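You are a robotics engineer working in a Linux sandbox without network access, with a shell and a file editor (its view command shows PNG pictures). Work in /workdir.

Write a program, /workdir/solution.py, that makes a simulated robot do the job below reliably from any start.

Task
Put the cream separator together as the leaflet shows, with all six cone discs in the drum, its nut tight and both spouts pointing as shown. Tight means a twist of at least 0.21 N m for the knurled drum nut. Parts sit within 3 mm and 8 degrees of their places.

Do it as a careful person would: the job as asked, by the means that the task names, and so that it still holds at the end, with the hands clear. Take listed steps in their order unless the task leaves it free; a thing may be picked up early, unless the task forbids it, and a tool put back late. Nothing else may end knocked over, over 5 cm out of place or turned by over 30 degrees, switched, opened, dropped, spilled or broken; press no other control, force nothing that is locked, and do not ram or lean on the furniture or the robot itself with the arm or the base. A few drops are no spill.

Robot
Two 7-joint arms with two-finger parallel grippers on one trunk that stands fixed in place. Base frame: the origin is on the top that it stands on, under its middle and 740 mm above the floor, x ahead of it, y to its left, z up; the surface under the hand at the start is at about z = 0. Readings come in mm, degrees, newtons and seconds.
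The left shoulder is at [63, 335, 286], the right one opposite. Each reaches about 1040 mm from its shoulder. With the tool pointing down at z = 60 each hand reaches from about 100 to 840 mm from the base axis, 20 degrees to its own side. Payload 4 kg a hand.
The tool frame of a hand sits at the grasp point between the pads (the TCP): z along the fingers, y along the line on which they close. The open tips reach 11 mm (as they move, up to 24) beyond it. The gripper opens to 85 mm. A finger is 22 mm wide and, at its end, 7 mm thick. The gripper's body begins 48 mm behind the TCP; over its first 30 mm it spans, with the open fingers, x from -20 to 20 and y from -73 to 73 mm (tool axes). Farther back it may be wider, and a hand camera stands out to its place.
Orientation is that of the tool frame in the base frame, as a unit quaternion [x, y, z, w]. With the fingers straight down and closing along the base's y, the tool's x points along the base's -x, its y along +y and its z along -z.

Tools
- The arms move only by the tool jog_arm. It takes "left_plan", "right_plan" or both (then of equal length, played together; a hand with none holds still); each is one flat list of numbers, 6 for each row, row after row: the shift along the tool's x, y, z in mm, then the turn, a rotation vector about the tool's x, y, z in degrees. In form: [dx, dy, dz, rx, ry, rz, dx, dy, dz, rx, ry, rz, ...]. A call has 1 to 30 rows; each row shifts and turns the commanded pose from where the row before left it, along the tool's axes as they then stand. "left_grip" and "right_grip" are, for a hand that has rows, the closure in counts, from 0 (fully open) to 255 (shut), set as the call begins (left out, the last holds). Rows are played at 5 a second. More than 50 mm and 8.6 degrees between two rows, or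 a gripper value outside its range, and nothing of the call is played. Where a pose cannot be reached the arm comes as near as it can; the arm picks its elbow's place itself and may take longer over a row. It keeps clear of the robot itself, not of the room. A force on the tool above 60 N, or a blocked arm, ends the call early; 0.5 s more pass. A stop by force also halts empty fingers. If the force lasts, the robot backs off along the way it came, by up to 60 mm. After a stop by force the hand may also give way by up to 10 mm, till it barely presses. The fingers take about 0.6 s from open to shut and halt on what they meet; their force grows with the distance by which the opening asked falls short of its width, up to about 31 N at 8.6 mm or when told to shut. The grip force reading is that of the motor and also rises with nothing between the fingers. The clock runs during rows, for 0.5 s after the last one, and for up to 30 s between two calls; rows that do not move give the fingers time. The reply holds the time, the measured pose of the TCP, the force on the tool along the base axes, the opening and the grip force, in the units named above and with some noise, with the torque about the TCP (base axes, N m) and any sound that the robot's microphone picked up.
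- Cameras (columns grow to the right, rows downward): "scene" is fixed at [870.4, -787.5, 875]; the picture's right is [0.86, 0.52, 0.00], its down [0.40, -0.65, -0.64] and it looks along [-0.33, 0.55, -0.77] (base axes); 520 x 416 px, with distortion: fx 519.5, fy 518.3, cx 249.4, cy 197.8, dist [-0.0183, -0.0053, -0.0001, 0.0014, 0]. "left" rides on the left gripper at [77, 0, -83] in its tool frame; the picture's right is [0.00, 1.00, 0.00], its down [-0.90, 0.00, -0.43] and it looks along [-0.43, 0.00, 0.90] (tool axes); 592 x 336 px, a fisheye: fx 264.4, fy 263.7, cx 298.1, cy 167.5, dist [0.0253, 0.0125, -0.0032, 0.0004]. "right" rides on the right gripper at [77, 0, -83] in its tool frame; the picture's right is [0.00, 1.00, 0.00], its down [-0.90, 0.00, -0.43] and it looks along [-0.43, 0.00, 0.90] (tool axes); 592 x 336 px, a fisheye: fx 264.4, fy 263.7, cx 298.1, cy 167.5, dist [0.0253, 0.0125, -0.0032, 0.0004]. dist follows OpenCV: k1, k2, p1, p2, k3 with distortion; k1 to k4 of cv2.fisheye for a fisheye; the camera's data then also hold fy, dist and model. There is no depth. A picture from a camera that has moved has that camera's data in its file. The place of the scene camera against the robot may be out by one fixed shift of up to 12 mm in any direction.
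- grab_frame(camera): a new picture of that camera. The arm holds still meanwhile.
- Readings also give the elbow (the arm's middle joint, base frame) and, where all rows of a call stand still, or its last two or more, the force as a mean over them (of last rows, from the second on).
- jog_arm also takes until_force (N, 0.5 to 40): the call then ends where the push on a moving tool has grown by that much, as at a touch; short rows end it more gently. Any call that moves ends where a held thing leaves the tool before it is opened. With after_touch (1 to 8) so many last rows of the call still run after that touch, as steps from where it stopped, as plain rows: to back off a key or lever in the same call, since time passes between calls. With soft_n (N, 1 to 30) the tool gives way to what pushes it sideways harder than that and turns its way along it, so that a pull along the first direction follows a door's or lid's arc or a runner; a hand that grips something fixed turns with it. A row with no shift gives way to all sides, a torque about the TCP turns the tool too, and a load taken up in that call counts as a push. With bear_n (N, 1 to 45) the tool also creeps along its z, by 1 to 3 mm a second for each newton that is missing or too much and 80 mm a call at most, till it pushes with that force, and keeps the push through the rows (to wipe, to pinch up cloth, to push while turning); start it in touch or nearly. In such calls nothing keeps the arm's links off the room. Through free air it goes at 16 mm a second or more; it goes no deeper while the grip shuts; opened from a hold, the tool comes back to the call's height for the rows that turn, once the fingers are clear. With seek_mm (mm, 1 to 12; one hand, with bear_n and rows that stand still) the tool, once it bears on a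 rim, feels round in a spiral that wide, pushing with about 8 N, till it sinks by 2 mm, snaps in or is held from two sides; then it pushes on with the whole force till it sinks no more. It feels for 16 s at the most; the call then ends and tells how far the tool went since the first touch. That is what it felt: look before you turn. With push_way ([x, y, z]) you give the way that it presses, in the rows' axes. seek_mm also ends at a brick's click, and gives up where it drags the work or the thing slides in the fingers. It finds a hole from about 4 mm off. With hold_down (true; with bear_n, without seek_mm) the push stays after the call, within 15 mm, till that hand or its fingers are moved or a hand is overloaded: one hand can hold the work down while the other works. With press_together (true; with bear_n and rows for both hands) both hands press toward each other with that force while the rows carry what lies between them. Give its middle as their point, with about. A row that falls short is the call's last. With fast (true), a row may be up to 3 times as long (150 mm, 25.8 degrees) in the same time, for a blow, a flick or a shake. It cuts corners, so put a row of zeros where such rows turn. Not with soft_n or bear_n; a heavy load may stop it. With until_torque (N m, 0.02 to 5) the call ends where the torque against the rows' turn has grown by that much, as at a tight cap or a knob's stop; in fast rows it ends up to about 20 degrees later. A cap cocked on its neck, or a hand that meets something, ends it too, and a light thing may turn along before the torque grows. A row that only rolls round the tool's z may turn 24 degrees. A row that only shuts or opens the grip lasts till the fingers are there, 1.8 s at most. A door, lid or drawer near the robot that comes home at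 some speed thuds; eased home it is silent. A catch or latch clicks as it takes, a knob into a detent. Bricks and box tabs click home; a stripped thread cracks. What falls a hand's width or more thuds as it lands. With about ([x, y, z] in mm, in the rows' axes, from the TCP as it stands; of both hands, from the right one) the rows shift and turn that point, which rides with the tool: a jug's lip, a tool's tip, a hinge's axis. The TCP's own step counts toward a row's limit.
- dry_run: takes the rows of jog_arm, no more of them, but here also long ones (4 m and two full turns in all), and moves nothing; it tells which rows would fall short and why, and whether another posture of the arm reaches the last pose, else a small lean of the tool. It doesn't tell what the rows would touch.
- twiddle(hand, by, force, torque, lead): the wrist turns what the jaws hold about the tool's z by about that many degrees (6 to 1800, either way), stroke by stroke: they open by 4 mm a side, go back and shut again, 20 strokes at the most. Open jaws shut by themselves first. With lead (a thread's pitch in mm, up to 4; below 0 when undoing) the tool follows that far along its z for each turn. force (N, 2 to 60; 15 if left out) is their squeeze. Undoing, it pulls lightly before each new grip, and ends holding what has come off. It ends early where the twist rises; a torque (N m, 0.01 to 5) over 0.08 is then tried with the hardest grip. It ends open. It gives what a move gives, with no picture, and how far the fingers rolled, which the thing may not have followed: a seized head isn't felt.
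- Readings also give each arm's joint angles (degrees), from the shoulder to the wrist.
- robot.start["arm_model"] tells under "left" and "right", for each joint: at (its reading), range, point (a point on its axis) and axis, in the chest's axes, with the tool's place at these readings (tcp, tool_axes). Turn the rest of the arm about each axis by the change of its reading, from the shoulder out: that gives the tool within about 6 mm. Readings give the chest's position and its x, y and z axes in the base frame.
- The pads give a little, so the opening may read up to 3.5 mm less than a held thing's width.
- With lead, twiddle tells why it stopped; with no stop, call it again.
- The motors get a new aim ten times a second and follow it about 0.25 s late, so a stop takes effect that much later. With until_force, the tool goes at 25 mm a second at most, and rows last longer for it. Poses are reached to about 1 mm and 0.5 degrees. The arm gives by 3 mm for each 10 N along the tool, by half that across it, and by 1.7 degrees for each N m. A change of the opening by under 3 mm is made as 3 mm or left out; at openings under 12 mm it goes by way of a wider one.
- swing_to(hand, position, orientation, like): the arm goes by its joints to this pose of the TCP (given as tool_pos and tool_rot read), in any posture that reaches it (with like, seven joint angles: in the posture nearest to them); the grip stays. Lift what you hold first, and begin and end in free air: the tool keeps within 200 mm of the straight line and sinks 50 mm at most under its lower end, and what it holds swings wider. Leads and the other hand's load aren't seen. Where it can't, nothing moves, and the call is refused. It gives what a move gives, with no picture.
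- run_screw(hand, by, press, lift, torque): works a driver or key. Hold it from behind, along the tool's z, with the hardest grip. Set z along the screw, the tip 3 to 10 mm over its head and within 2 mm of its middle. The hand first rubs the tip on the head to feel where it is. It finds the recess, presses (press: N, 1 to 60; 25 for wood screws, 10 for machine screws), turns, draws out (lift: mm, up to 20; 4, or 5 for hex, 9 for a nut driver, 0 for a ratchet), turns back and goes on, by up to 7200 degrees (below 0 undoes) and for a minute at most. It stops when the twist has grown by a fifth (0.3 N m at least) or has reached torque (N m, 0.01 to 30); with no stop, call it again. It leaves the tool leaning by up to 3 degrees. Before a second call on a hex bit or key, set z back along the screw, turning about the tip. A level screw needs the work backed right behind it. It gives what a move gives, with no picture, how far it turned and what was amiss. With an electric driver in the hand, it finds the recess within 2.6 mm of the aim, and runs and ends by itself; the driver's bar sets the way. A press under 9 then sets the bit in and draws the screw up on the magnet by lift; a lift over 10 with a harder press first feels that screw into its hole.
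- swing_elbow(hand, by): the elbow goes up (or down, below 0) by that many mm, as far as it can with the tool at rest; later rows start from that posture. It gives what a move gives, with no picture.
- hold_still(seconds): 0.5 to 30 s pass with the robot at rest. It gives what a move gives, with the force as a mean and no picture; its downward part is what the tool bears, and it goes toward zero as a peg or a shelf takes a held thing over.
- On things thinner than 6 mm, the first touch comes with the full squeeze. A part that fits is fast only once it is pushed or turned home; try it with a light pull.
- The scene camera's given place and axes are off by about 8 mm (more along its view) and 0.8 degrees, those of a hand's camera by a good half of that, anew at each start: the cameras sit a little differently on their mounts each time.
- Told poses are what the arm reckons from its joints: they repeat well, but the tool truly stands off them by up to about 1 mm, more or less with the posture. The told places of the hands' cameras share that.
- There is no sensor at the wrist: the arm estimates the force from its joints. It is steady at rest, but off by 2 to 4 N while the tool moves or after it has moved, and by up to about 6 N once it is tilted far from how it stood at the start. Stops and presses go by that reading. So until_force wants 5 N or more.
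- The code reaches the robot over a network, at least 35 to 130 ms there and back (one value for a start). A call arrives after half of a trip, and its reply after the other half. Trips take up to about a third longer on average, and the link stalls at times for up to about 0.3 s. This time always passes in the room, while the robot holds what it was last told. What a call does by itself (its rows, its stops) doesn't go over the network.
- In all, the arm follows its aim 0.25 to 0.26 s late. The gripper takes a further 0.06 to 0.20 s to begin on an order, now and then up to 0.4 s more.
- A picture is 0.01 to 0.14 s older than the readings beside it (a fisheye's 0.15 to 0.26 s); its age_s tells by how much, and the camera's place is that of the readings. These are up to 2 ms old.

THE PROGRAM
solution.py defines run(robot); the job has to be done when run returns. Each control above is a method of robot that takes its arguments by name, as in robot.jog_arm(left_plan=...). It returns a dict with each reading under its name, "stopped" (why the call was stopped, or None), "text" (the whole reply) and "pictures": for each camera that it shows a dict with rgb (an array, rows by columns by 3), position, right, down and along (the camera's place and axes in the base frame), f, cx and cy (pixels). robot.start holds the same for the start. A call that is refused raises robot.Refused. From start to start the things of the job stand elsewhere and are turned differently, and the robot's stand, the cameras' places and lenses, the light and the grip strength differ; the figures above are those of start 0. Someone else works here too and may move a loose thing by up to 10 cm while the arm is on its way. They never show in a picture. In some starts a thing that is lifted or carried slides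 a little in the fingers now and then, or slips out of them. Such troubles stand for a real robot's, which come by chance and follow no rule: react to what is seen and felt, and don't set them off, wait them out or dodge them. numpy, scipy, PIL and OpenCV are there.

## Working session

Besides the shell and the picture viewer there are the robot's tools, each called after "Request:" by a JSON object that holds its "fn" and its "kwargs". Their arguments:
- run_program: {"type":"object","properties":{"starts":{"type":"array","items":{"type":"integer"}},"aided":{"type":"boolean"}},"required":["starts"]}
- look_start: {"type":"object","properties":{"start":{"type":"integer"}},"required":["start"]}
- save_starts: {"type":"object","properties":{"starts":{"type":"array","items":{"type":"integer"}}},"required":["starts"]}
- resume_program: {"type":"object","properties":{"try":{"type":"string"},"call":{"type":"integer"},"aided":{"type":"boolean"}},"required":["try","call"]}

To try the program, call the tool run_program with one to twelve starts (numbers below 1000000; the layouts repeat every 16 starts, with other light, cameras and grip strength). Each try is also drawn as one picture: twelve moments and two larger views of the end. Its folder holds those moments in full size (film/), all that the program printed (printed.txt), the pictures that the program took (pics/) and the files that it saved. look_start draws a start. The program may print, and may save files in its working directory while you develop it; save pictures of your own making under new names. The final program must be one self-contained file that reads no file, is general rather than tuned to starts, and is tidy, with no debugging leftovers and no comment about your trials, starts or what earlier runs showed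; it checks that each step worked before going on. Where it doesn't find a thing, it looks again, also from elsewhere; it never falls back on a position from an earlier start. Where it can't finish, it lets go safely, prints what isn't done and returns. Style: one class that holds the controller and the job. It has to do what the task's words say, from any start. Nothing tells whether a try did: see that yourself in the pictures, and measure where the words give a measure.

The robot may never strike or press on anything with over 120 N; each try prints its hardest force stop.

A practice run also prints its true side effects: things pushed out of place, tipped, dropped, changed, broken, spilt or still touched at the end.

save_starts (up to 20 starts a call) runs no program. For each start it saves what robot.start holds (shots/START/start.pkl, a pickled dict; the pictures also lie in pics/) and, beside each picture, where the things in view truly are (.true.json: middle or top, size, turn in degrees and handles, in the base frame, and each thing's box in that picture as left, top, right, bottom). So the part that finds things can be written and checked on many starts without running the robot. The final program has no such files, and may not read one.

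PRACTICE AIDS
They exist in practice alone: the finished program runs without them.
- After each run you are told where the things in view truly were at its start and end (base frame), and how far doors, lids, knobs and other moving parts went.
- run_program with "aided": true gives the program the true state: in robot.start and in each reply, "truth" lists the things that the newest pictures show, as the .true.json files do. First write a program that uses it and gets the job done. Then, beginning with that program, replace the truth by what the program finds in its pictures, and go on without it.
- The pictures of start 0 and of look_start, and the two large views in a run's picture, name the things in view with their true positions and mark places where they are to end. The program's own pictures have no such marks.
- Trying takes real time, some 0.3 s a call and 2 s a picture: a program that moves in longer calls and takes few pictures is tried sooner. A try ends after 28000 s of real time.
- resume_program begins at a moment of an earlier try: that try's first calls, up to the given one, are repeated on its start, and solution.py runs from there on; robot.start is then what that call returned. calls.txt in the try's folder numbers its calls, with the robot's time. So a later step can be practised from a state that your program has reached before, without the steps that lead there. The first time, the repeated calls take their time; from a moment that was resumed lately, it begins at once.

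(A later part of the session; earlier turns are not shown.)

```bash
cd /workdir/runs/066_start244; ls | head -60; sed -n 50,68p calls.txt | cut -c1-260; tail -30 log.txt | cut -c1-250; cd ../../dev; cat t64.py; cat p4_arm.py
```

```text
calls.txt
film
film.png
log.txt
p0004_l_survey.pkl
p0006_l_survey.pkl
p0008_l_survey.pkl
p0010_r_survey.pkl
p0012_r_survey.pkl
p0014_r_survey.pkl
p0016_r_survey.pkl
p0018_r_survey.pkl
p0020_r_survey.pkl
p0022_r_survey.pkl
p0026_l_survey.pkl
p0028_l_survey.pkl
p0030_l_survey.pkl
p0033_r_survey.pkl
p0042_r_survey.pkl
p0045_l_crank.pkl
p0060_r_crank.pkl
p0062_r_crank.pkl
p0064_r_crank.pkl
p0071_l_crank.pkl
p0076_r_crank.pkl
p0078_r_crank.pkl
p0080_r_crank.pkl
p0087_l_crank.pkl
p0092_r_crank.pkl
p0094_r_crank.pkl
p0096_r_crank.pkl
p0103_l_crank.pkl
p0108_r_crank.pkl
p0110_r_crank.pkl
p0112_r_crank.pkl
p0119_l_crank.pkl
p0124_r_crank.pkl
p0126_r_crank.pkl
p0128_r_crank.pkl
p0135_l_crank.pkl
p0140_r_crank.pkl
p0142_r_crank.pkl
p0144_r_crank.pkl
p0151_l_crank.pkl
p0156_r_crank.pkl
p0158_r_crank.pkl
p0160_r_crank.pkl
p0167_l_crank.pkl
p0172_r_crank.pkl
p0174_r_crank.pkl
p0177_r_crank.pkl
p0184_l_crank.pkl
p0189_r_crank.pkl
p0191_r_crank.pkl
p0193_r_crank.pkl
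p0200_l_crank.pkl
p0205_r_crank.pkl
p0207_r_crank.pkl
p0209_r_crank.pkl
p0216_l_crank.pkl
50 128.5 s jog_arm
51 129.8 s jog_arm
52 133.4 s jog_arm
53 136.6 s swing_elbow
54 140.9 s jog_arm
55 142.6 s jog_arm
56 146.0 s jog_arm
57 149.0 s jog_arm
58 150.6 s swing_elbow
59 153.6 s jog_arm
60 153.8 s grab_frame
61 157.8 s jog_arm
62 157.9 s grab_frame
63 163.7 s jog_arm
64 163.8 s grab_frame
65 168.6 s jog_arm
66 171.8 s jog_arm
67 174.3 s swing_elbow
68 177.6 s jog_arm
  stand 0.00 d [0. 0. 0.] drift [0. 0.] yaw 90.2 []
  stand 0.00 d [0. 0. 0.] drift [0. 0.] yaw 90.2 []
  stand 0.00 d [0. 0. 0.] drift [0. 0.] yaw 90.2 []
Trying again: the stand is not where it was.
  trouble l pos [469.0, 450.0, 300.4] open 7.9 40.0 q [-53, 26, -57, 86, -157, -79, 174] elb -25 n 258
    []
== snap 258 t=683.0 cpu=119 trouble
  unfold l pos [469.0, 450.0, 300.4] open 7.9 40.0 q [-53, 26, -57, 86, -157, -79, 174] elb -25 n 258
  unfolded l pos [469.0, 450.0, 300.4] open 7.9 40.0 q [-53, 26, -57, 86, -157, -79, 174] elb -25 n 259
-- 0 crank
  room [0. 0. 0.]
  push short 1.6 off [ 0.4 -0.4  1.6] F [-1.4, 0.5, -0.9] n 263
  held 0.63 d [-0.1  0.   0.3] [-0.  -0.1  0. ] open 7.9 p0264_l_crank [] [520.8  10.1  80.7]
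  stand 0.00 d [0. 0. 0.] drift [0. 0.] yaw 90.2 []
  stand 0.00 d [0. 0. 0.] drift [0. 0.] yaw 90.2 []
  stand 0.00 d [0. 0. 0.] drift [0. 0.] yaw 90.2 []
  stand 0.00 d [0. 0. 0.] drift [0. 0.] yaw 90.2 []
Trying again: the stand is not where it was.
Giving up: this step failed too often.
  SET DOWN
  place [400.  -75.   10.7] z[-36.8  43.9] yaw -140.0 tilt 90 tool [377.  -67.3  39.4] z[-25.7 -21.5] yaw 40.0
   ![273] stopped in row 14 (left hand): the force on the tool passed its limit at 60 N (the readings are from after the stop); the commanded pose is now the measured one
Trying again: the left arm was stopped on its way.
  trouble l pos [392.5, 8.1, 97.0] open 0.0 31.5 q [-6, 61, -62, 91, -155, -58, 91] elb -100 n 273
    []
== snap 273 t=725.2 cpu=125 trouble
   ![277] left hand out of reach, approached as far as the arm can: row 1
  unfold l pos [470.1, 449.5, 303.1] open 19.9 0.0 q [-52, 26, -56, 85, -157, -80, 175] elb -23 n 277
  unfolded l pos [470.1, 450.0, 300.7] open 19.9 0.0 q [-32, 18, -22, 86, 7, 76, 9] elb -4 n 278
Not fitted: crank, drum bottom.
import sys; a=sys.argv[1:]; sys.argv=sys.argv[:1]
exec(open('pv.py').read().split("if __name__")[0])
ims=[]
for x in a:
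    run,n=x.split(':'); v,b=pload(find(run,n)); B,c=belief(v,b)
    ims.append(draw(v,[],crop=(230,90,490,290),s=2.4)); ims.append(draw(v,B,cols=c,crop=(230,90,490,290),s=2.4))
pack(ims,'/workdir/v/a.png')


# ---------------------------------------------------------------------------------- the arms

HANDS = ('right', 'left')
OTHER = {'right': 'left', 'left': 'right'}
SIDE = {'right': -1, 'left': 1}
SHOULDER = {hand: np.array([62, 335 * SIDE[hand], 286.0]) for hand in HANDS}
UPPER_ARM, FOREARM, HAND = 421, 314, 310
WIDEST, MM_PER_COUNT = 85.3, 0.3345
PARKED = {hand: shift(470, SIDE[hand] * 450, 300) @ pointing_down(0) for hand in HANDS}
PARKED_JOINTS = {hand: [-16 * SIDE[hand], 22, 0, 80, 0, 78, -16 * SIDE[hand]] for hand in HANDS}
FELL_SHORT = ('out of reach', 'would meet', 'was blocked', 'leant on')


def elbow_for(hand, tool):
    """The highest place of the elbow for a tool pose, and the wrist's place."""
    wrist = tool[:3, 3] - HAND * tool[:3, 2]
    span = wrist - SHOULDER[hand]
    length = norm(span)
    along = min((length ** 2 + UPPER_ARM ** 2 - FOREARM ** 2) / (2 * length), UPPER_ARM)
    upward = unit(Z - span * span[2] / length ** 2)
    return (SHOULDER[hand] + along * span / length + np.sqrt(UPPER_ARM ** 2 - along ** 2) * upward,
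            wrist)


def slack(hand, tool):
    """How far the arm stays within its limits at a tool pose, roughly in degrees."""
    elbow, wrist = elbow_for(hand, tool)
    length = norm(wrist - SHOULDER[hand])
    forearm = (wrist - elbow) @ tool[:3, :3]
    bend = angle_between(forearm, Z)
    twisted = abs(bearing(forearm)) if tool[2, 2] < -0.75 else 0
    from_trunk = max(wrist[0], abs(wrist[1]) - 100) - 170
    from_other_arm = min(SIDE[hand] * wrist[1], SIDE[hand] * tool[1, 3]) + 250
    return min(min(724 - length, length - 260, from_trunk, from_other_arm) / 2,
               113 - bend, bend - 12, 160 - twisted)


def twist(hand, tool):
    """How far the wrist is twisted. Under a steep lean, much twist lowers the elbow."""
    elbow, wrist = elbow_for(hand, tool)
    return abs(bearing((wrist - elbow) @ tool[:3, :3]))


def lean_of(tool):
    return angle_between(tool[:3, 2], -Z)


def outward(hand, place):
    """The bearing of a place from the shoulder: the yaw at which the wrist is least twisted."""
    return bearing(place - SHOULDER[hand])


def within_reach(hand, tool, limit):
    """The tool's pose, drawn into the arm's range by up to limit if it lies beyond."""
    for _ in range(limit // 3):
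        if slack(hand, tool) > 0:
            break
        toward = SHOULDER[hand] + 480 * heading(outward(hand, tool[:3, 3])) - tool[:3, 3]
        tool = shift(3 * unit(toward * (1, 1, 0))) @ tool
    return tool


def upright(tool):
    """A pose above a hand that lies level: parking by way of it, the wrist does not flip over."""
    return shift(*tool[:2, 3], max(tool[2, 3], 300)) @ pointing_down(0)


def straight_way(hand, start, goal, step):
    """Poses from start to goal, one for each row; the wrist turns the way round that it can."""
    def coordinates(tool):
        lean = swing(-Z, tool[:3, 2])
        middle = outward(hand, elbow_for(hand, tool)[1])
        yaw = bearing((turn(-lean) @ tool)[:3, 0])
        return np.r_[tool[:3, 3], lean, middle + wrap(yaw - middle)]

    first = coordinates(start)
    change = coordinates(goal) - first
    turning = norm(change[3:6]) + abs(change[6])
    count = max(1, int(np.ceil(max(norm(change[:3]) / step, turning / 8.2))))
    return [shift(c[:3]) @ turn(c[3:6]) @ pointing_down(c[6])
            for c in first + np.outer(np.arange(1, count + 1) / count, change)]


def way_over(hand, start, goal, heights, points):
    """Poses that lead the tool, and the points that ride with it, over a height map to the goal."""
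    way = [start, *straight_way(hand, start, goal, 44)]
    needed = np.array([pose[2, 3] + 22 - headroom(heights, pose, points) for pose in way])
    needed = np.maximum(needed, np.maximum(np.r_[needed[1:], 0], np.r_[0, needed[:-1]]))
    needed = np.maximum(needed, [pose[2, 3] for pose in way])
    levels = np.minimum(np.maximum.accumulate(needed), np.maximum.accumulate(needed[::-1])[::-1])
    way = [within_reach(hand, raised(pose, level - pose[2, 3]), 12)
           for pose, level in zip(way, levels)]
    if np.abs(way[-1] - goal).max() > 0.01:
        way.append(goal)
    return way[1:] if levels[0] < start[2, 3] + 1 else way


def is_passable(hand, way):
    return all(slack(hand, pose) > -2 for pose in way)


def can_get_to(hand, tool, heights):
    """Whether an open hand can come to a pose from its parking place, and so go back too."""
    return is_passable(hand, way_over(hand, PARKED[hand], tool, heights, hand_points(85)))


def rows_along(poses):
    return [np.r_[change[:3, 3], rotation_vector(change)]
            for change in (inverse(a) @ b for a, b in zip(poses, poses[1:]))]


def rolls(angle):
    """Rows that turn the tool about its own axis."""
    count = int(abs(angle) // 20) + 1
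    return [np.r_[0, 0, 0, 0, 0, angle / count]] * count


def arm_room(heights, hand, tool):
    """How far the underside of the upper arm and the forearm stays above a height map."""
    elbow, wrist = elbow_for(hand, tool)
    upper, lower = np.linspace(SHOULDER[hand], elbow, 24)[4:], np.linspace(elbow, wrist, 12)
    return headroom(heights, shift(-58 * Z), np.vstack([upper, lower]))


def opened(grip, play=12):
    """An opening of the fingers that leaves a gripped part so much play."""
    return min(grip.width + play, WIDEST)


def hand_boxes(opening):
    """Boxes round one half of the hand, camera and wrist: two corners and a spacing of points."""
    tip, half = tip_reach(opening), opening / 2
    return [((-11, half, tip - 12), (11, half + 7, tip), 5),
            ((-14, half, tip - 30), (14, half + 15, tip - 12), 9),
            ((-20, half, -48), (20, half + 28, tip - 30), 13),
            ((-20, 0, -78), (20, 50 + 0.27 * opening, -48), 14),
            ((40, 0, -100), (92, 15, -66), 15), ((-54, 0, -122), (-40, 20, -72), 15),
            ((-40, 0, -100), (40, 40, -78), 16), ((-44, 0, -310), (44, 44, -140), 30)]


@functools.lru_cache(32)
def hand_points(opening):
    """Points all over the hand, in the tool's frame."""
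    boxes = ([np.linspace(a, b, int((b - a) / step) + 2) for a, b in zip(low, high)]
             for low, high, step in hand_boxes(opening))
    points = np.vstack([np.stack(np.meshgrid(*axes), -1).reshape(-1, 3) for axes in boxes])
    return np.vstack([points, points * (1, -1, 1)])


def fouls(opening, points, margin=0):
    """Whether the hand, coming in along its fingers, meets one of these points in its frame."""
    points = np.c_[points[:, 0], np.abs(points[:, 1]), points[:, 2]]
    return any(((points[:, :2] + margin > low[:2]).all(1) & (points - margin < high).all(1)).any()
               for low, high, _ in hand_boxes(opening))


def hands_clash(between, held_width, openings):
    """Whether a hand that comes in and shuts meets the other one, which then opens and leaves.

    between: the pose of the hand that comes, in the other one's frame.
    """
    holding = apply(inverse(between), hand_points(held_width))
    come = apply(between, hand_points(min(openings)))
    return (any(fouls(opening, holding, 3) for opening in openings)
            or any(fouls(held_width + play, come, 3) for play in (0, 12)))
```

```bash
cd /workdir/dev; export OMP_NUM_THREADS=1 OPENBLAS_NUM_THREADS=1; cat pv.py; python3 pv.py 066_start244 42 60 62 64; cat t60.py | head -30
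```

```text
"""pv.py run n1 n2 ...: saved pictures with the program's belief at that time (before the fit)"""
import sys, glob, pickle, os
exec(''.join(open('/workdir/dev/'+f).read() for f in ('p1_geom.py','p2_shapes.py','p3_vision.py','p3b_search.py','p3c_fallen.py','p4_arm.py','p5_job.py','x_debug.py')))
from prof import pack
def pload(f, mounts=None):
    d=pickle.load(open(f,'rb')); b=Dev.__new__(Dev); vars(b).update(d['world']); h=d['hand']; b.state=d['read']; b.fitted=LEAFLET[:b.count]
    tool=told_pose(d['pic'])@inverse(MOUNT); vars(b).setdefault('offset',dict.fromkeys(HANDS,np.zeros(3))); tool[:3,3]=d['read'][h+'_tool_pos']+b.offset[h]
    v=placed(make_view(d['pic'],h,d['read'][h+'_opening']),tool,(mounts or b.mount)[h]); v.rgb=d['pic']['rgb']; v.name=os.path.basename(f)[:-4]; v.hand=h; v.truth=d['truth']
    return v,b
def draw(v,bodies,crop=(148,20,448,320),s=2.1,cols=None):
    im=cv2.resize(v.rgb[crop[1]:crop[3],crop[0]:crop[2]],None,fx=s,fy=s,interpolation=cv2.INTER_CUBIC)
    for i,(sh,p) in enumerate(bodies):
        px=traced(v,sh,p,[b for j,b in enumerate(bodies) if j!=i and b[0][0].size<150])[1]
        for u in ((px-crop[:2]+0.5)*s-0.5): cv2.circle(im,tuple(np.round(u*8).astype(int)),7,(cols[i] if cols else (0,255,0)),-1,cv2.LINE_AA,3)
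    cv2.putText(im,v.name,(2,14),0,0.5,(0,0,255),2); return im
def belief(v,b):
    B=b.bodies(); c=[(0,255,0)]*len(B)
    if b.load: B.append((SHAPES[b.load.kind],v.tool@b.load.held)); c.append((0,255,255))
    return B,c
def find(run,n): return glob.glob(f'/workdir/runs/{run}/p{int(n):04d}_*.pkl')[0]
def survey_of(run):
    """the first tour's views with calibrated mounts, and the world after the survey"""
    snaps=sorted(glob.glob(f'/workdir/runs/{run}/snap*.pkl'),key=lambda f:int(f.split('snap')[-1][:-4]))
    b=Assembler(SimpleNamespace(start={})); vars(b).update(pickle.load(open(snaps[0],'rb'))); b.fitted=[]
    return [pload(f,b.mount)[0] for f in sorted(glob.glob(f'/workdir/runs/{run}/p*.pkl'))[:7]],b
if __name__=='__main__':
    run=sys.argv[1]; ims=[]; full='full' in sys.argv; raw='raw' in sys.argv
    for a in sys.argv[2:]:
        if a in('full','raw'): continue
        if ':' in a: run,a=a.split(':')
        v,b=pload(find(run,a)); B,c=belief(v,b)
        ims.append(draw(v,[] if raw else B,cols=c,**(dict(crop=(0,0,592,336),s=1.06) if full else {})))
    pack(ims,'/workdir/v/a.png')
"""clearance of the crank's way in, for all surveyed worlds"""
import sys, glob, pickle
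exec(''.join(open('/workdir/dev/'+f).read() for f in ('p1_geom.py','p2_shapes.py','p3_vision.py','p3b_search.py','p3c_fallen.py','p4_arm.py','p5_job.py')))
def world(run):
    snaps=sorted(glob.glob(f'{run}/snap*.pkl'),key=lambda f:int(f.split('snap')[-1][:-4]))
    b=Assembler(SimpleNamespace(start={})); vars(b).update(pickle.load(open(snaps[0],'rb'))); b.fitted=[]; b.tried=[]
    return b
if __name__=='__main__':
  for run in sorted(glob.glob('/workdir/runs/05[478]_start*')):
    b=world(run); step=LEAFLET[0]; crank=b.known('crank')
    skin=skin_of(SHAPES['crank'])[::3]
    out=[]
    for without in ((),BOARDS):
        for margin in (0,6,14,25):
            h=height_map(b.bodies(crank,without)[1:],margin)
            out.append(min(headroom(h,shift(-b.way_in(step)*k)@b.stand@step.seat,skin) for k in (0,20,39,47)))
    m=b.judge(step,crank)
    ms=[m(h,g,gr) for h in HANDS for g,gr,*_ in grasps(step)]
    tray=(inverse(b.stand)@b.known('tray').pose)[:2,3]
    n=int(run.split('start')[1])
    print(run[-12:],n%16,b.stand[:2,3].round(),round(bearing(b.stand[:3,0])),'tray',tray.round(),np.round(out),np.round(ms))
```

View /workdir/v/a.png

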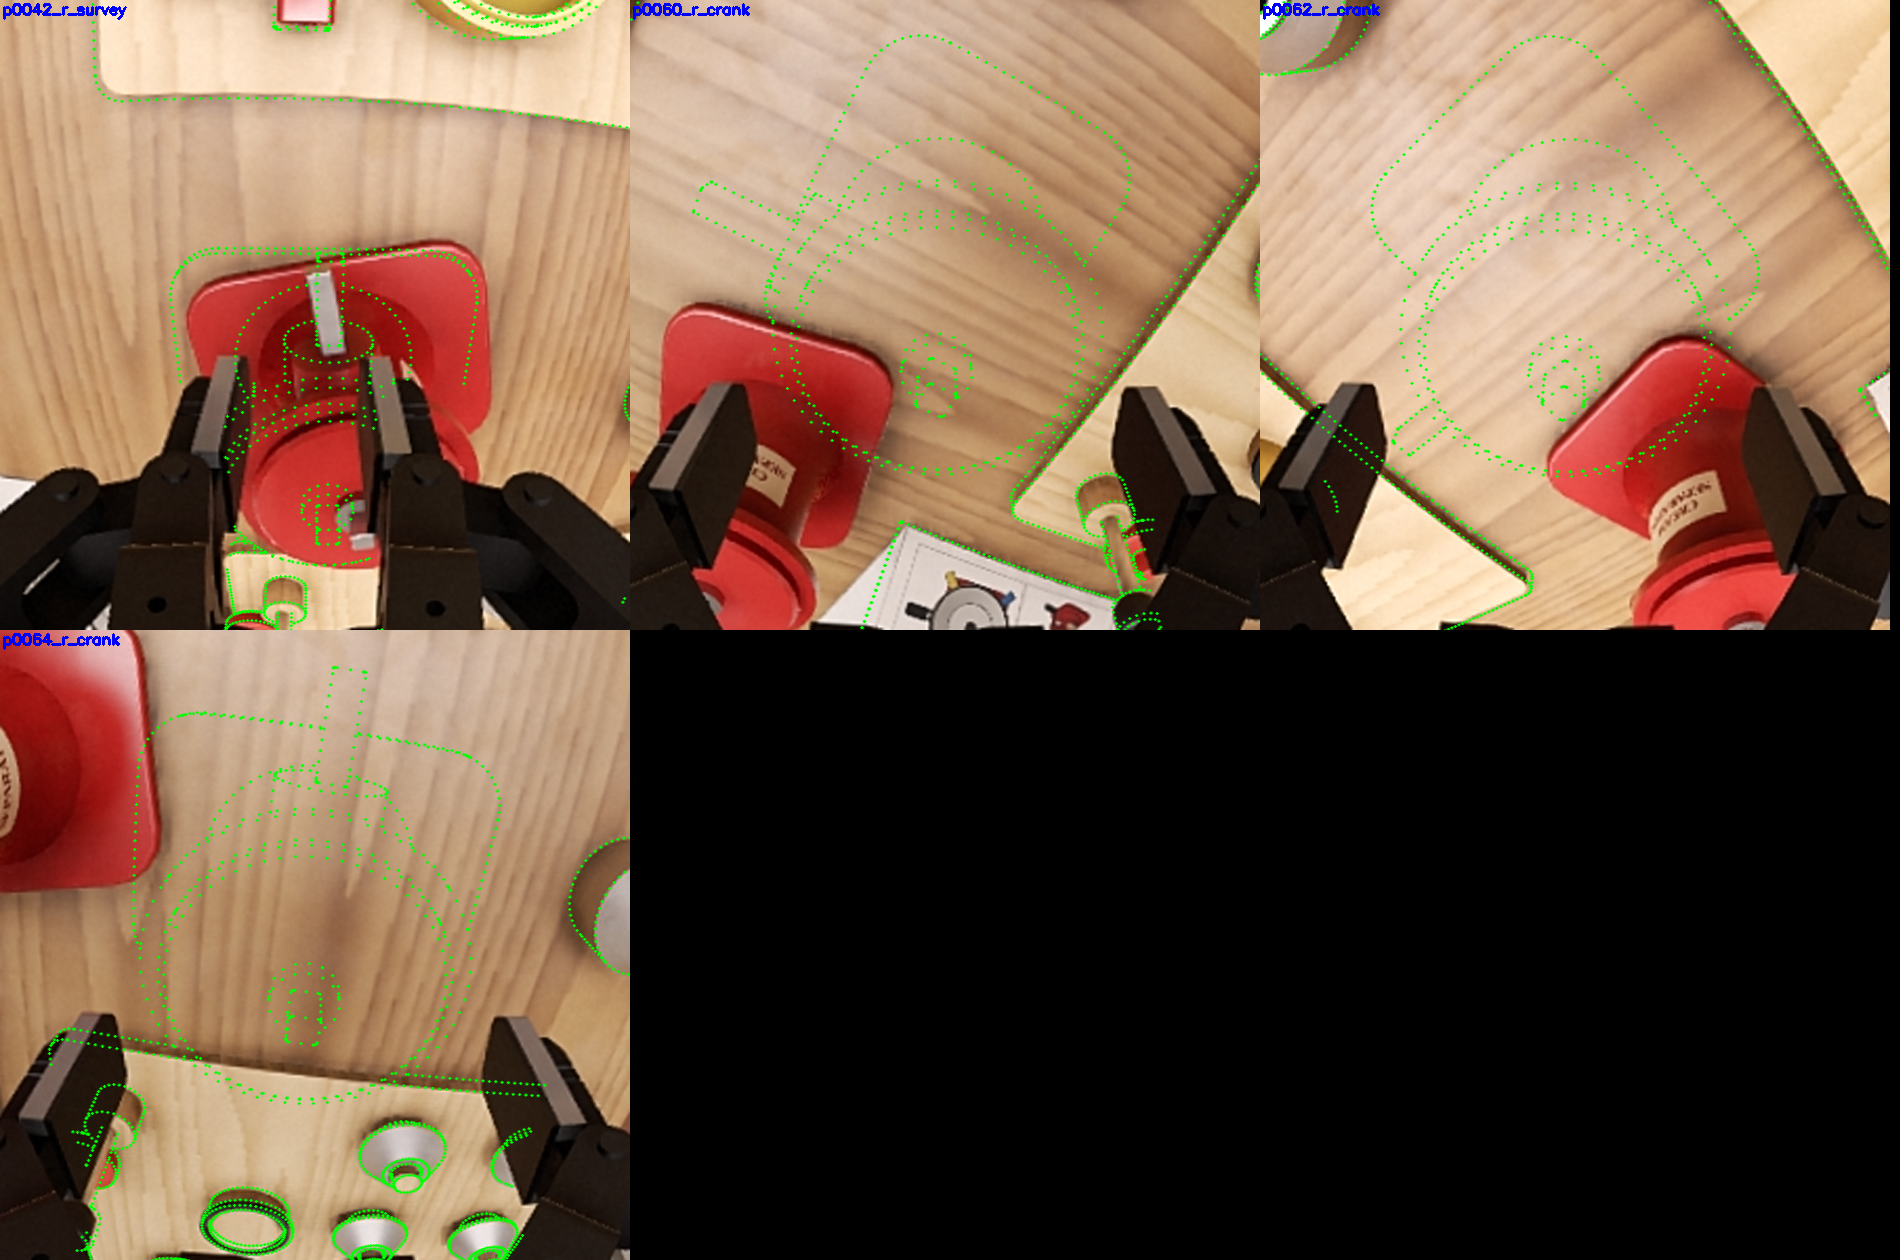

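```bash
cd /workdir/runs; sed -n '/room \[0. 0. 0.\]/,$p' 066_start248/log.txt | grep -v "row F" | cut -c1-200 | head -70; echo ......; grep -n "Trying" 066_start248/log.txt; tail -45 066_start248/log.txt | cut -c1-200
```

```text
  room [0. 0. 0.]
  plan right merit 52.2 wide 26 grip 7.9/21 lean 90 [439.5  57.7  42.6] z[-26.8   2. ] yaw -4.2
  fit crank 0.84 [459.2  34.3  20.7] z[ 4.6 57.1] yaw 175.4
  moved 1.1  loc p0080_r_crank []
  push short 0.2 off [-0.3 -0.1  0.2] F [0.7, 0.9, 1.0] n 82
  shut 8.0
  picked r pos [438.3, 56.9, 76.0] open 8.0 24.7 q [34, 60, -1, 57, -16, 84, -35] elb 1 n 84
  push short 0.8 off [-1.2 -0.5  0.8] F [4.5, -1.3, 0.4] n 87
  held 0.42 d [-1.1  0.8 -0.1] [ 0.  -0.  -0.1] open 8.0 p0088_r_crank [] [500.5 -60.7  79.2]
  stand 0.61 d [ 0.1 -0.8  0.2] drift [ 0.  -0.5] yaw 94.7 []
   ![91] stopped in row 3 (right hand): touch
  push short 33.1 off [-3.4 33.  -2.2] F [5.4, 1.2, -3.8] n 91
  push short 0.4 off [0.4 1.6 0.4] F [3.9, 1.2, -3.5] n 93
  held 0.43 d [-0.1  0.  -0.6] [-0.   1.1 -0. ] open 8.0 p0094_r_crank [] [502.6 -58.6  79.8]
  stand 0.62 d [-0.3 -0.4 -0.1] drift [-0.1 -0.5] yaw 94.7 []
   ![96] stopped in row 4 (right hand): touch
  push short 33.4 off [-3.5 33.2 -0.3] F [4.3, 1.1, -2.7] n 96
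  push short 0.7 off [ 0.2 -2.7  0.7] F [4.0, -4.3, 0.0] n 98
  held 0.42 d [ 0.1 -0.  -0.5] [-0.   0.5 -0. ] open 8.0 p0099_r_crank [] [502.5 -63.1  79.7]
  stand 0.62 d [0.2 0.1 0. ] drift [ 0.  -0.3] yaw 94.7 []
   ![102] stopped in row 4 (right hand): touch
  push short 33.4 off [-3.7 33.2 -3.6] F [4.4, 1.9, -0.9] n 102
  push short -0.2 off [-0.   0.7 -0.2] F [6.7, 3.0, -3.5] n 104
  held 0.44 d [0. 0. 0.] [ 0.  -0.2  0. ] open 8.0 p0105_r_crank [] [501.5 -59.7  80.5]
  stand 0.62 d [-0.1  0.   0.1] drift [-0.1 -0.1] yaw 94.7 []
   ![108] stopped in row 5 (right hand): touch
  push short 32.9 off [-3.6 32.7 -0.9] F [4.8, 1.2, -4.0] n 108
  push short -0.2 off [-0.1  0.1 -0.2] F [5.9, 0.0, -3.0] n 110
  held 0.44 d [ 0.  -0.  -0.3] [-0.   0.5 -0. ] open 8.0 p0111_r_crank [] [502.8 -60.   80.3]
  stand 0.62 d [ 0.  -0.4 -0. ] drift [-0.  -0.3] yaw 94.8 []
   ![114] stopped in row 4 (right hand): touch
  push short 33.4 off [-2.6 33.2 -0.5] F [4.0, 1.8, -3.0] n 114
  push short 0.6 off [ 0.8 -1.8  0.6] F [4.1, -2.4, -2.6] n 116
  held 0.44 d [ 0.  0. -0.] [0. 0. 0.] open 8.0 p0117_r_crank [] [502.  -62.6  79.7]
  stand 0.62 d [-0.1  0.2 -0. ] drift [-0. -0.] yaw 94.8 []
   ![120] stopped in row 4 (right hand): touch
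  push short 33.1 off [-4.  32.9 -3.7] F [4.2, 1.8, -2.9] n 120
  push short -0.9 off [-1.1 -6.1 -0.9] F [0.1, -6.3, -2.1] n 122
  held 0.41 d [-0.   0.   0.1] [-0.  -0.4 -0. ] open 8.4 p0123_r_crank [] [502.4 -66.2  76.6]
  stand 0.60 d [ 0.5 -0.  -0. ] drift [ 0.3 -0.1] yaw 94.9 []
   ![126] stopped in row 5 (right hand): touch
  push short 33.7 off [-2.  33.7 -1.4] F [5.3, 2.1, -2.7] n 126
  push short -0.8 off [-0.2  0.2 -0.8] F [3.9, 0.2, -3.1] n 128
  held 0.44 d [ 0.2 -0.   0.4] [ 0.  -1.1  0. ] open 8.0 p0129_r_crank [] [501.2 -60.4  80.9]
  stand 0.61 d [-0.5 -0.1 -0. ] drift [-0.1 -0.1] yaw 94.8 []
   ![131] stopped in row 5 (right hand): touch
  push short 31.7 off [-3.2 31.5  1.3] F [3.2, 2.3, -4.1] n 131
  push short 1.1 off [ 0.3 -1.4  1.1] F [2.9, -3.7, -2.9] n 133
  held 0.44 d [-0.   0.  -0.3] [-0.   0.5  0. ] open 8.0 p0134_r_crank [] [504.3 -61.9  80.2]
  stand 0.63 d [-0.1  0.1 -0.1] drift [-0.1  0. ] yaw 94.8 []
   ![137] stopped in row 4 (right hand): touch
  push short 33.1 off [-4.  32.8 -2.6] F [2.9, 1.4, -2.1] n 137
  push short 0.3 off [0.1 0.6 0.3] F [4.7, 1.0, -2.1] n 139
  held 0.43 d [-0.1  0.  -0.3] [ 0.   0.5 -0. ] open 8.0 p0140_r_crank [] [499.7 -60.   80.4]
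  stand 0.62 d [ 0.1 -0.2  0.1] drift [ 0.  -0.1] yaw 94.8 []
   ![143] stopped in row 4 (right hand): touch
  push short 33.1 off [-3.4 32.9  0.6] F [3.2, 2.4, -2.9] n 143
  push short -0.6 off [ 0.1 -5.7 -0.6] F [2.1, -5.7, -2.0] n 145
  held 0.44 d [ 0.  -0.   0.1] [ 0.  -0.4 -0. ] open 8.0 p0146_r_crank [] [502.2 -66.2  76.6]
  stand 0.63 d [-0.   0.1  0. ] drift [-0.  0.] yaw 94.7 []
   ![149] stopped in row 5 (right hand): touch
  push short 33.4 off [-2.5 33.3 -2. ] F [5.2, 2.3, -3.5] n 149
  push short 0.4 off [0.6 0.9 0.4] F [3.6, 1.2, -4.5] n 151
  held 0.44 d [0.1 0.  0.4] [ 0.  -0.9  0. ] open 8.0 p0152_r_crank [] [503.4 -59.6  82.2]
  stand 0.61 d [-0.   0.3 -0.1] drift [-0.   0.2] yaw 94.8 []
   ![155] stopped in row 4 (right hand): touch
  push short 32.8 off [-3.1 32.6 -0.1] F [4.6, 1.5, -3.2] n 155
   ![157] stopped in row 2 (right hand): touch
  push short 0.7 off [ 0.  -5.6  0.7] F [4.3, -0.7, -2.3] n 157
  held 0.43 d [-0.   0.   0.2] [ 0.  -0.5  0. ] open 8.0 p0158_r_crank [] [504.5 -65.7  76.9]
......
61:Trying again: the stand needed more room.
80:Trying again: the stand needed more room.
98:Trying again: the stand needed more room.
181:Trying again: the crank does not go home.
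260:Trying again: the crank does not go home.
339:Trying again: the crank does not go home.
418:Trying again: the crank does not go home.
498:Trying again: the crank does not go home.
  push short 31.5 off [-2.9 31.3  0.2] F [3.1, 2.4, -3.7] n 540
  push short -0.2 off [-0.8 -0.3 -0.2] F [3.2, 1.2, -3.9] n 542
  held 0.50 d [-0.1 -0.   0.2] [ 0.  0. -0.] open 8.0 p0543_r_crank [] [501.5 -62.   78.2]
  stand 0.64 d [-0.  -0.4  0.1] drift [-0.1 -0.1] yaw 95.0 []
   ![546] stopped in row 4 (right hand): touch
  push short 32.0 off [-3.3 31.8  0.6] F [1.7, 1.8, -3.4] n 546
  push short 0.6 off [ 0.3 -0.   0.6] F [2.9, 1.3, -4.7] n 548
  held 0.48 d [-0.1 -0.   0.1] [-0.   0.1 -0. ] open 8.0 p0549_r_crank [] [501.  -62.2  81.2]
  stand 0.61 d [-0.  -0.1 -0.1] drift [-0.  -0.1] yaw 95.0 []
   ![552] stopped in row 7 (right hand): touch
  push short 15.9 off [-1.4 15.9 -0.1] F [3.2, 0.7, -3.0] n 552
  push short -0.1 off [-0.5  0.4 -0.1] F [4.0, 2.8, -3.5] n 554
  held 0.49 d [-0.1  0.1  0.1] [0.  0.1 0. ] open 8.0 p0555_r_crank [] [502.  -61.6  80.1]
  stand 0.64 d [-0.1  0.1 -0. ] drift [-0.1  0. ] yaw 95.0 []
   ![557] stopped in row 4 (right hand): touch
  push short 31.7 off [-2.6 31.6 -0.6] F [3.6, 1.3, -2.9] n 557
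  push short -0.4 off [-0.4  1.3 -0.4] F [4.8, 0.0, -3.0] n 559
  held 0.50 d [-0. -0.  0.] [-0.   0.1  0. ] open 8.0 p0560_r_crank [] [500.3 -60.6  78.5]
  stand 0.64 d [0.1 0.1 0. ] drift [0.  0.1] yaw 95.0 []
   ![563] stopped in row 9 (right hand): touch
  push short 2.5 off [-0.1  2.5  0.6] F [4.6, 0.7, -0.4] n 563
  stand 0.56 d [ 0.2  0.2 -0.1] drift [0.1 0.2] yaw 94.9 []
  check 0.63 [ 0.2 -0.2  1.5] z[1.9 0.3] yaw 0.4 misfit 1.4 abs [-4.  51.4] p0566_r_crank []
== snap 566 t=777.5 cpu=64 crank
-- 1 drum bottom
  plan right merit 53.4 wide 34 grip 16/57 lean 0 [ 421.9 -587.7   81.7] z[-0.  0.] yaw -30.0
   ![567] right hand out of reach, approached as far as the arm can: row 4 (row 4: joint 4, 6 at its end (1 is at the shoulder); short by 26.0 mm and 4.0 degrees)
  unfold r pos [453.1, -132.1, 151.0] open 19.2 0.0 q [3, 72, -86, 144, -64, -116, 40] elb -231 n 567
  unfolded r pos [469.9, -450.0, 300.3] open 19.2 0.1 q [-2, 17, 19, 88, -5, 75, 22] elb -3 n 568
  unfold r pos [469.9, -450.0, 300.3] open 19.2 0.1 q [-2, 17, 19, 88, -5, 75, 22] elb -3 n 568
  unfolded r pos [470.2, -449.8, 300.1] open 19.2 0.0 q [-2, 17, 19, 88, -5, 75, 22] elb -2 n 569
  fit drum bottom 0.70 [ 422.1 -587.9    0.1] z[ 0. -0.] yaw 0.0
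  moved 0.2  loc p0571_r_drum_bottom []
  push short -0.8 off [ 0.2  1.  -0.8] F [0.9, 0.5, -0.5] n 573
  shut 15.6
  picked r pos [421.7, -587.9, 114.0] open 15.6 24.5 q [-19, 32, 23, 103, -17, 47, 21] elb -7 n 577
  held 0.56 d [ 0.   0.3 -0.1] [ 0.2  0.1 -0. ] open 15.6 p0579_r_drum_bottom [] [ 509.1 -158.   139.8]
  stand 0.55 d [-0.   0.3  0. ] drift [0.1 0.3] yaw 95.0 []
   ![582] stopped in row 5 (right hand): touch
  push short 12.0 off [ 0.2  0.6 12. ] F [2.5, 1.0, 0.4] n 582
  push short 1.8 off [0.  0.2 1.8] F [0.9, 1.9, 0.1] n 589
  stand 0.48 d [0.  0.8 0. ] drift [0.  0.6] yaw 95.1 []
  check 0.62 [-0.4  0.3  1. ] z[-0.   0.3] yaw -0.0 misfit 1.2 abs [-0.1  0. ] p0592_r_drum_bottom []
== snap 592 t=824.6 cpu=65 drum bottom
The separator is put together.
```

```bash
cd /workdir/runs; sed -n '/INJECT/,$p' 066_start242/log.txt | cut -c1-220 | grep -v "row F" | head -70; for s in 243 250; do echo == $s; sed -n '/  room \[[1-9]/,/SLIDE/p' 066_start$s/log.txt | cut -c1-200 | head -18; done
```

```text
  INJECT surprise [81.99 22.58  0.  ] expect [-56. -32.   0.]
  stand 0.60 d [-0.9 -0.3 -0. ] drift [0. 0.] yaw 89.6 []
  push short -0.6 off [ 0.  -0.6 -0.6] F [0.8, -0.4, 1.3] n 47
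  shut 8.8
  stand 0.55 d [-24.2  -3.5   0. ] drift [0. 0.] yaw 68.5 []
  SLIDE asked [81.99 22.58  0.  ] got [48.62 21.9  -0.04] turn -21.1
  slid [48.62 21.9  -0.04] -21.12067722418294
== snap 55 t=166.1 cpu=60 injected
-- 0 crank
  room [0. 0. 0.]
  plan left merit 52.3 wide 26 grip 7.9/21 lean 90 [423.8  43.1  42.7] z[-26.5   4.4] yaw -9.4
  fit crank 0.86 [441.8  17.7  20.7] z[ 9.6 56.5] yaw 170.3
  moved 1.3  loc p0057_l_crank []
  push short -0.0 off [ 0.1  0.7 -0. ] F [-0.2, 1.5, 0.3] n 59
  shut 8.1
  picked l pos [423.4, 41.5, 75.2] open 8.1 21.9 q [25, 55, -12, 71, -1, 80, -24] elb -3 n 62
  push short -1.0 off [-0.1 -0.1 -1. ] F [0.9, -0.4, -1.6] n 65
  held 0.41 d [0.5 0.2 0. ] [ 0.2  0.  -0. ] open 8.1 p0066_l_crank [] [520.4 -89.4  78.9]
  stand 0.61 d [50.  21.2 -0.3] drift [0. 0.] yaw 68.8 []
Trying again: the stand has been moved.
  trouble l pos [498.1, -68.6, 56.5] open 8.1 22.2 q [78, 58, 15, 108, 101, 45, -168] elb -5 n 66
    []
== snap 66 t=189.1 cpu=62 trouble
-- 0 crank
  room [ 24. -40.   0.]
  stand 0.63 d [-0.9  0.4  0.3] drift [-0.6  0.2] yaw 68.7 []
  push short -1.1 off [-0.3  0.3 -1.1] F [1.2, 0.1, 1.0] n 72
  shut 8.8
  stand 0.59 d [-3.1  4.4  0. ] drift [0. 0.] yaw 63.9 []
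  SLIDE asked [ 24. -40.   0.] got [ 16.44 -26.12   0.33] turn -4.9
Trying again: the stand needed more room.
  trouble l pos [469.7, 449.2, 301.2] open 8.1 21.6 q [-32, 18, -22, 86, 7, 76, 8] elb -4 n 80
    []
== snap 80 t=218.1 cpu=62 trouble
-- 0 crank
  room [ 16. -16.   0.]
  stand 0.62 d [ 0.   0.  -0.1] drift [0. 0.] yaw 63.8 []
  push short -0.1 off [-0.3 -0.6 -0.1] F [0.1, 0.3, 1.1] n 84
  shut 8.8
  stand 0.51 d [-1.2  0.6  0.1] drift [0. 0.] yaw 63.3 []
  SLIDE asked [ 16. -16.   0.] got [ 9.36 -5.93  0.04] turn -0.6
Trying again: the stand needed more room.
  trouble l pos [469.8, 448.9, 300.9] open 8.1 21.5 q [-32, 18, -22, 86, 7, 76, 8] elb -4 n 91
    []
== snap 91 t=235.4 cpu=63 trouble
-- 0 crank
  room [0. 0. 0.]
   ![92] left hand out of reach, approached as far as the arm can: row 13 (row 13: joint 4 at its end (1 is at the shoulder); short by 35.0 mm and 0.0 degrees)
Trying again: the left arm was stopped on its way.
  trouble l pos [605.5, -42.4, 302.7] open 8.1 21.5 q [33, 61, -19, 5, 18, 112, -34] elb 13 n 92
    []
== snap 92 t=239.5 cpu=63 trouble
-- 0 crank
  room [0. 0. 0.]
  push short -0.7 off [-0.1  0.8 -0.7] F [-0.6, -0.6, -1.8] n 95
  held 0.48 d [0.  0.1 0. ] [-0.   0.2 -0. ] open 8.1 p0096_l_crank [] [ 639.  -109.6   78.7]
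  stand 0.52 d [ 0.  -0.6 -0.2] drift [ 0.  -0.4] yaw 62.8 []
   ![99] stopped in row 5 (left hand): touch
  push short 31.4 off [15.2 27.5 -0.1] F [1.4, -0.8, -2.4] n 99
  push short -0.9 off [-0.1  1.1 -0.9] F [-0.5, -1.4, -1.3] n 101
  held 0.52 d [ 0.1 -0.   0.3] [ 0.  -0.6  0. ] open 8.1 p0102_l_crank [] [ 640.2 -110.3   78.1]
  stand 0.60 d [ 0.  -0.1  0.1] drift [ 0.  -0.3] yaw 62.0 []
  push short 2.1 off [ 1.2  1.8 -0.6] F [2.1, 1.4, -0.6] n 105
  stand 0.57 d [ 0.2  0.2 -0.1] drift [ 0.1 -0. ] yaw 61.6 []
  check 0.65 [ 0.2 -0.2  0.5] z[ 2.1 -0.1] yaw 0.1 misfit 1.6 abs [24.3 44.3] p0108_l_crank []
== snap 108 t=265.1 cpu=63 crank
-- 1 drum bottom
  plan right merit 52.9 wide 34 grip 16/57 lean 0 [ 495.3 -590.2   78.2] z[ 0.2 29.2] yaw -26.6
  fit drum bottom 0.60 [ 495.8 -548.7    8. ] z[  0.3 -29.2] yaw -89.8
  moved 1.0  loc p0111_r_drum_bottom []
== 243
  room [80.  0.  0.]
  row F [-0.9, 1.5, 0.4] T [-0.18, 0.04, -0.03] l pos [447.2, -98.7, 160.3] open 26.7 0.0 q [26, 51, -47, 68, 36, 74, 6] elb -40 n 42
  stand 0.73 d [-0.2  0.8 -0.2] drift [-0.1  0.5] yaw 101.7 []
  row F [-0.2, -0.3, 0.2] T [0.1, 0.2, -0.18] l pos [445.9, -98.4, 160.6] open 26.7 0.0 q [39, 44, -16, 69, 12, 67, 22] elb -3 n 45
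  row F [-1.8, 0.0, -0.9] T [0.09, -0.19, -0.11] l pos [445.6, -98.0, 89.9] open 26.7 0.1 q [39, 49, -15, 74, 13, 58, 20] elb -4 n 46
  push short -0.4 off [-0.3 -0.1 -0.4] F [-1.8, 0.0, -0.9] n 46
  row F [0.6, -1.8, -1.3] T [0.01, -0.08, -0.1] l pos [446.0, -97.7, 89.7] open 8.8 35.4 q [39, 48, -15, 75, 13, 57, 20] elb -5 n 47
  shut 8.8
   ![48] stopped in row 11 (left hand): touch
  row F [7.8, -1.6, 0.4] T [0.39, -0.03, 0.04] l pos [480.1, -99.0, 87.6] open 8.8 35.4 q [37, 52, -15, 67, 14, 62, 25] elb -5 n 48
  row F [-0.4, 0.4, 0.3] T [0.06, 0.03, -0.12] l pos [480.0, -99.0, 87.6] open 26.5 0.0 q [38, 52, -15, 67, 14, 62, 25] elb -5 n 49
  row F [-0.3, -1.3, 0.1] T [0.2, 0.01, -0.03] l pos [475.7, -99.7, 156.8] open 26.5 0.1 q [38, 48, -16, 62, 12, 71, 26] elb -4 n 50
  stand 0.66 d [-0.   0.4 -0.2] drift [0. 0.] yaw 101.5 []
  SLIDE asked [80.  0.  0.] got [31.38  0.28 -0.31] turn -0.2
== 250
  room [48.  0.  0.]
  row F [0.0, -0.6, 0.9] T [-0.03, -0.06, 0.03] r pos [436.9, 1.3, 159.4] open 26.9 0.0 q [31, 35, -15, 87, 9, 58, 54] elb -3 n 61
  stand 0.69 d [ 0.7 -0.3  0. ] drift [ 0.4 -0.2] yaw 103.8 []
  row F [-0.7, -0.7, -0.1] T [-0.08, -0.08, -0.05] r pos [439.8, -0.1, 161.1] open 26.9 0.1 q [31, 35, -15, 87, 9, 59, 55] elb -3 n 63
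  row F [-0.6, -0.6, 0.3] T [0.0, -0.26, 0.04] r pos [439.6, -0.1, 90.7] open 26.9 0.2 q [32, 40, -13, 91, 11, 49, 53] elb -3 n 64
  push short 0.2 off [-0.1 -0.4  0.2] F [-0.6, -0.6, 0.3] n 64
  row F [-0.6, -0.6, 0.3] T [0.09, -0.32, -0.02] r pos [439.7, -0.1, 90.5] open 8.7 35.0 q [32, 40, -13, 91, 11, 49, 53] elb -3 n 65
  shut 8.7
   ![66] stopped in row 5 (right hand): touch
  row F [3.3, 2.2, 0.3] T [0.16, -0.26, -0.55] r pos [448.8, 1.9, 90.1] open 8.7 35.4 q [31, 41, -13, 89, 11, 50, 53] elb -4 n 66
  row F [-0.2, -0.8, 0.2] T [0.13, -0.18, -0.14] r pos [448.8, 1.9, 90.1] open 26.3 0.0 q [31, 41, -13, 89, 11, 50, 53] elb -4 n 67
  row F [0.1, 0.5, 0.4] T [-0.07, -0.18, -0.06] r pos [446.5, -0.1, 161.1] open 26.3 0.1 q [30, 35, -15, 85, 10, 60, 55] elb -3 n 68
  stand 0.61 d [ 0.9  0.5 -0. ] drift [0. 0.] yaw 103.1 []
  SLIDE asked [48.  0.  0.] got [8.8  1.9  0.01] turn -0.8
  room [40.  0.  0.]
  row F [-0.6, -0.7, -0.5] T [-0.07, -0.2, 0.07] r pos [448.0, 3.5, 159.9] open 26.3 0.0 q [30, 36, -16, 85, 11, 59, 53] elb -3 n 72
  stand 0.67 d [-0.6 -0.4 -0. ] drift [-0.4 -0.2] yaw 102.7 []
  row F [-1.5, -1.2, -0.7] T [0.1, -0.43, 0.03] r pos [448.0, 2.1, 160.7] open 26.3 0.1 q [30, 36, -16, 85, 10, 60, 53] elb -4 n 74
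```

```bash
cd /workdir/runs; for d in 046 049 054 057 058 063 065 066; do for f in ${d}_start*/log.txt; do sed -n '/^-- 0 crank/,/^-- 1 /p' $f | grep -E "^  plan (left|right)" | tail -1 | awk '{printf "%s ", substr($2,1,1)}'; sed -n '/^-- 0 crank/,/^-- 1 /p' $f | grep -c "  held" | tr '\n' ' '; echo -n "| "; done; echo $d; done; cd ../dev; python3 t64.py 066_start248:88 066_start248:555 066_start242:96
```

```text
l 2 | l 1 | r 1 | l 1 | l 1 | l 1 | l 1 | l 4 | l 1 | l 2 | l 2 | l 1 | 046
l 1 | l 3 | l 1 | l 1 | l 2 | l 2 | r 1 | l 1 | l 3 | l 15 | l 1 | r 2 | 049
l 5 | l 1 | l 1 | l 1 | l 1 | l 1 | l 1 | l 1 | l 1 | l 1 | l 2 | l 1 | 054
l 1 | l 2 | l 2 | l 1 | l 1 | l 1 | l 1 | l 1 | l 1 | l 1 | l 1 | l 1 | 057
l 7 | l 1 | l 2 | l 1 | l 1 | l 1 | r 1 | l 1 | l 3 | l 1 | l 2 | l 1 | 058
l 1 | l 2 | r 1 | l 1 | l 1 | l 2 | l 1 | l 1 | l 4 | l 2 | 063
l 2 | l 1 | l 1 | l 1 | l 1 | l 1 | l 3 | l 1 | l 1 | l 2 | l 2 | l 2 | 065
l 3 | l 1 | l 1 | l 3 | l 1 | l 13 | l 1 | r 1 | l 1 | r 78 | l 1 | l 1 | 066
```

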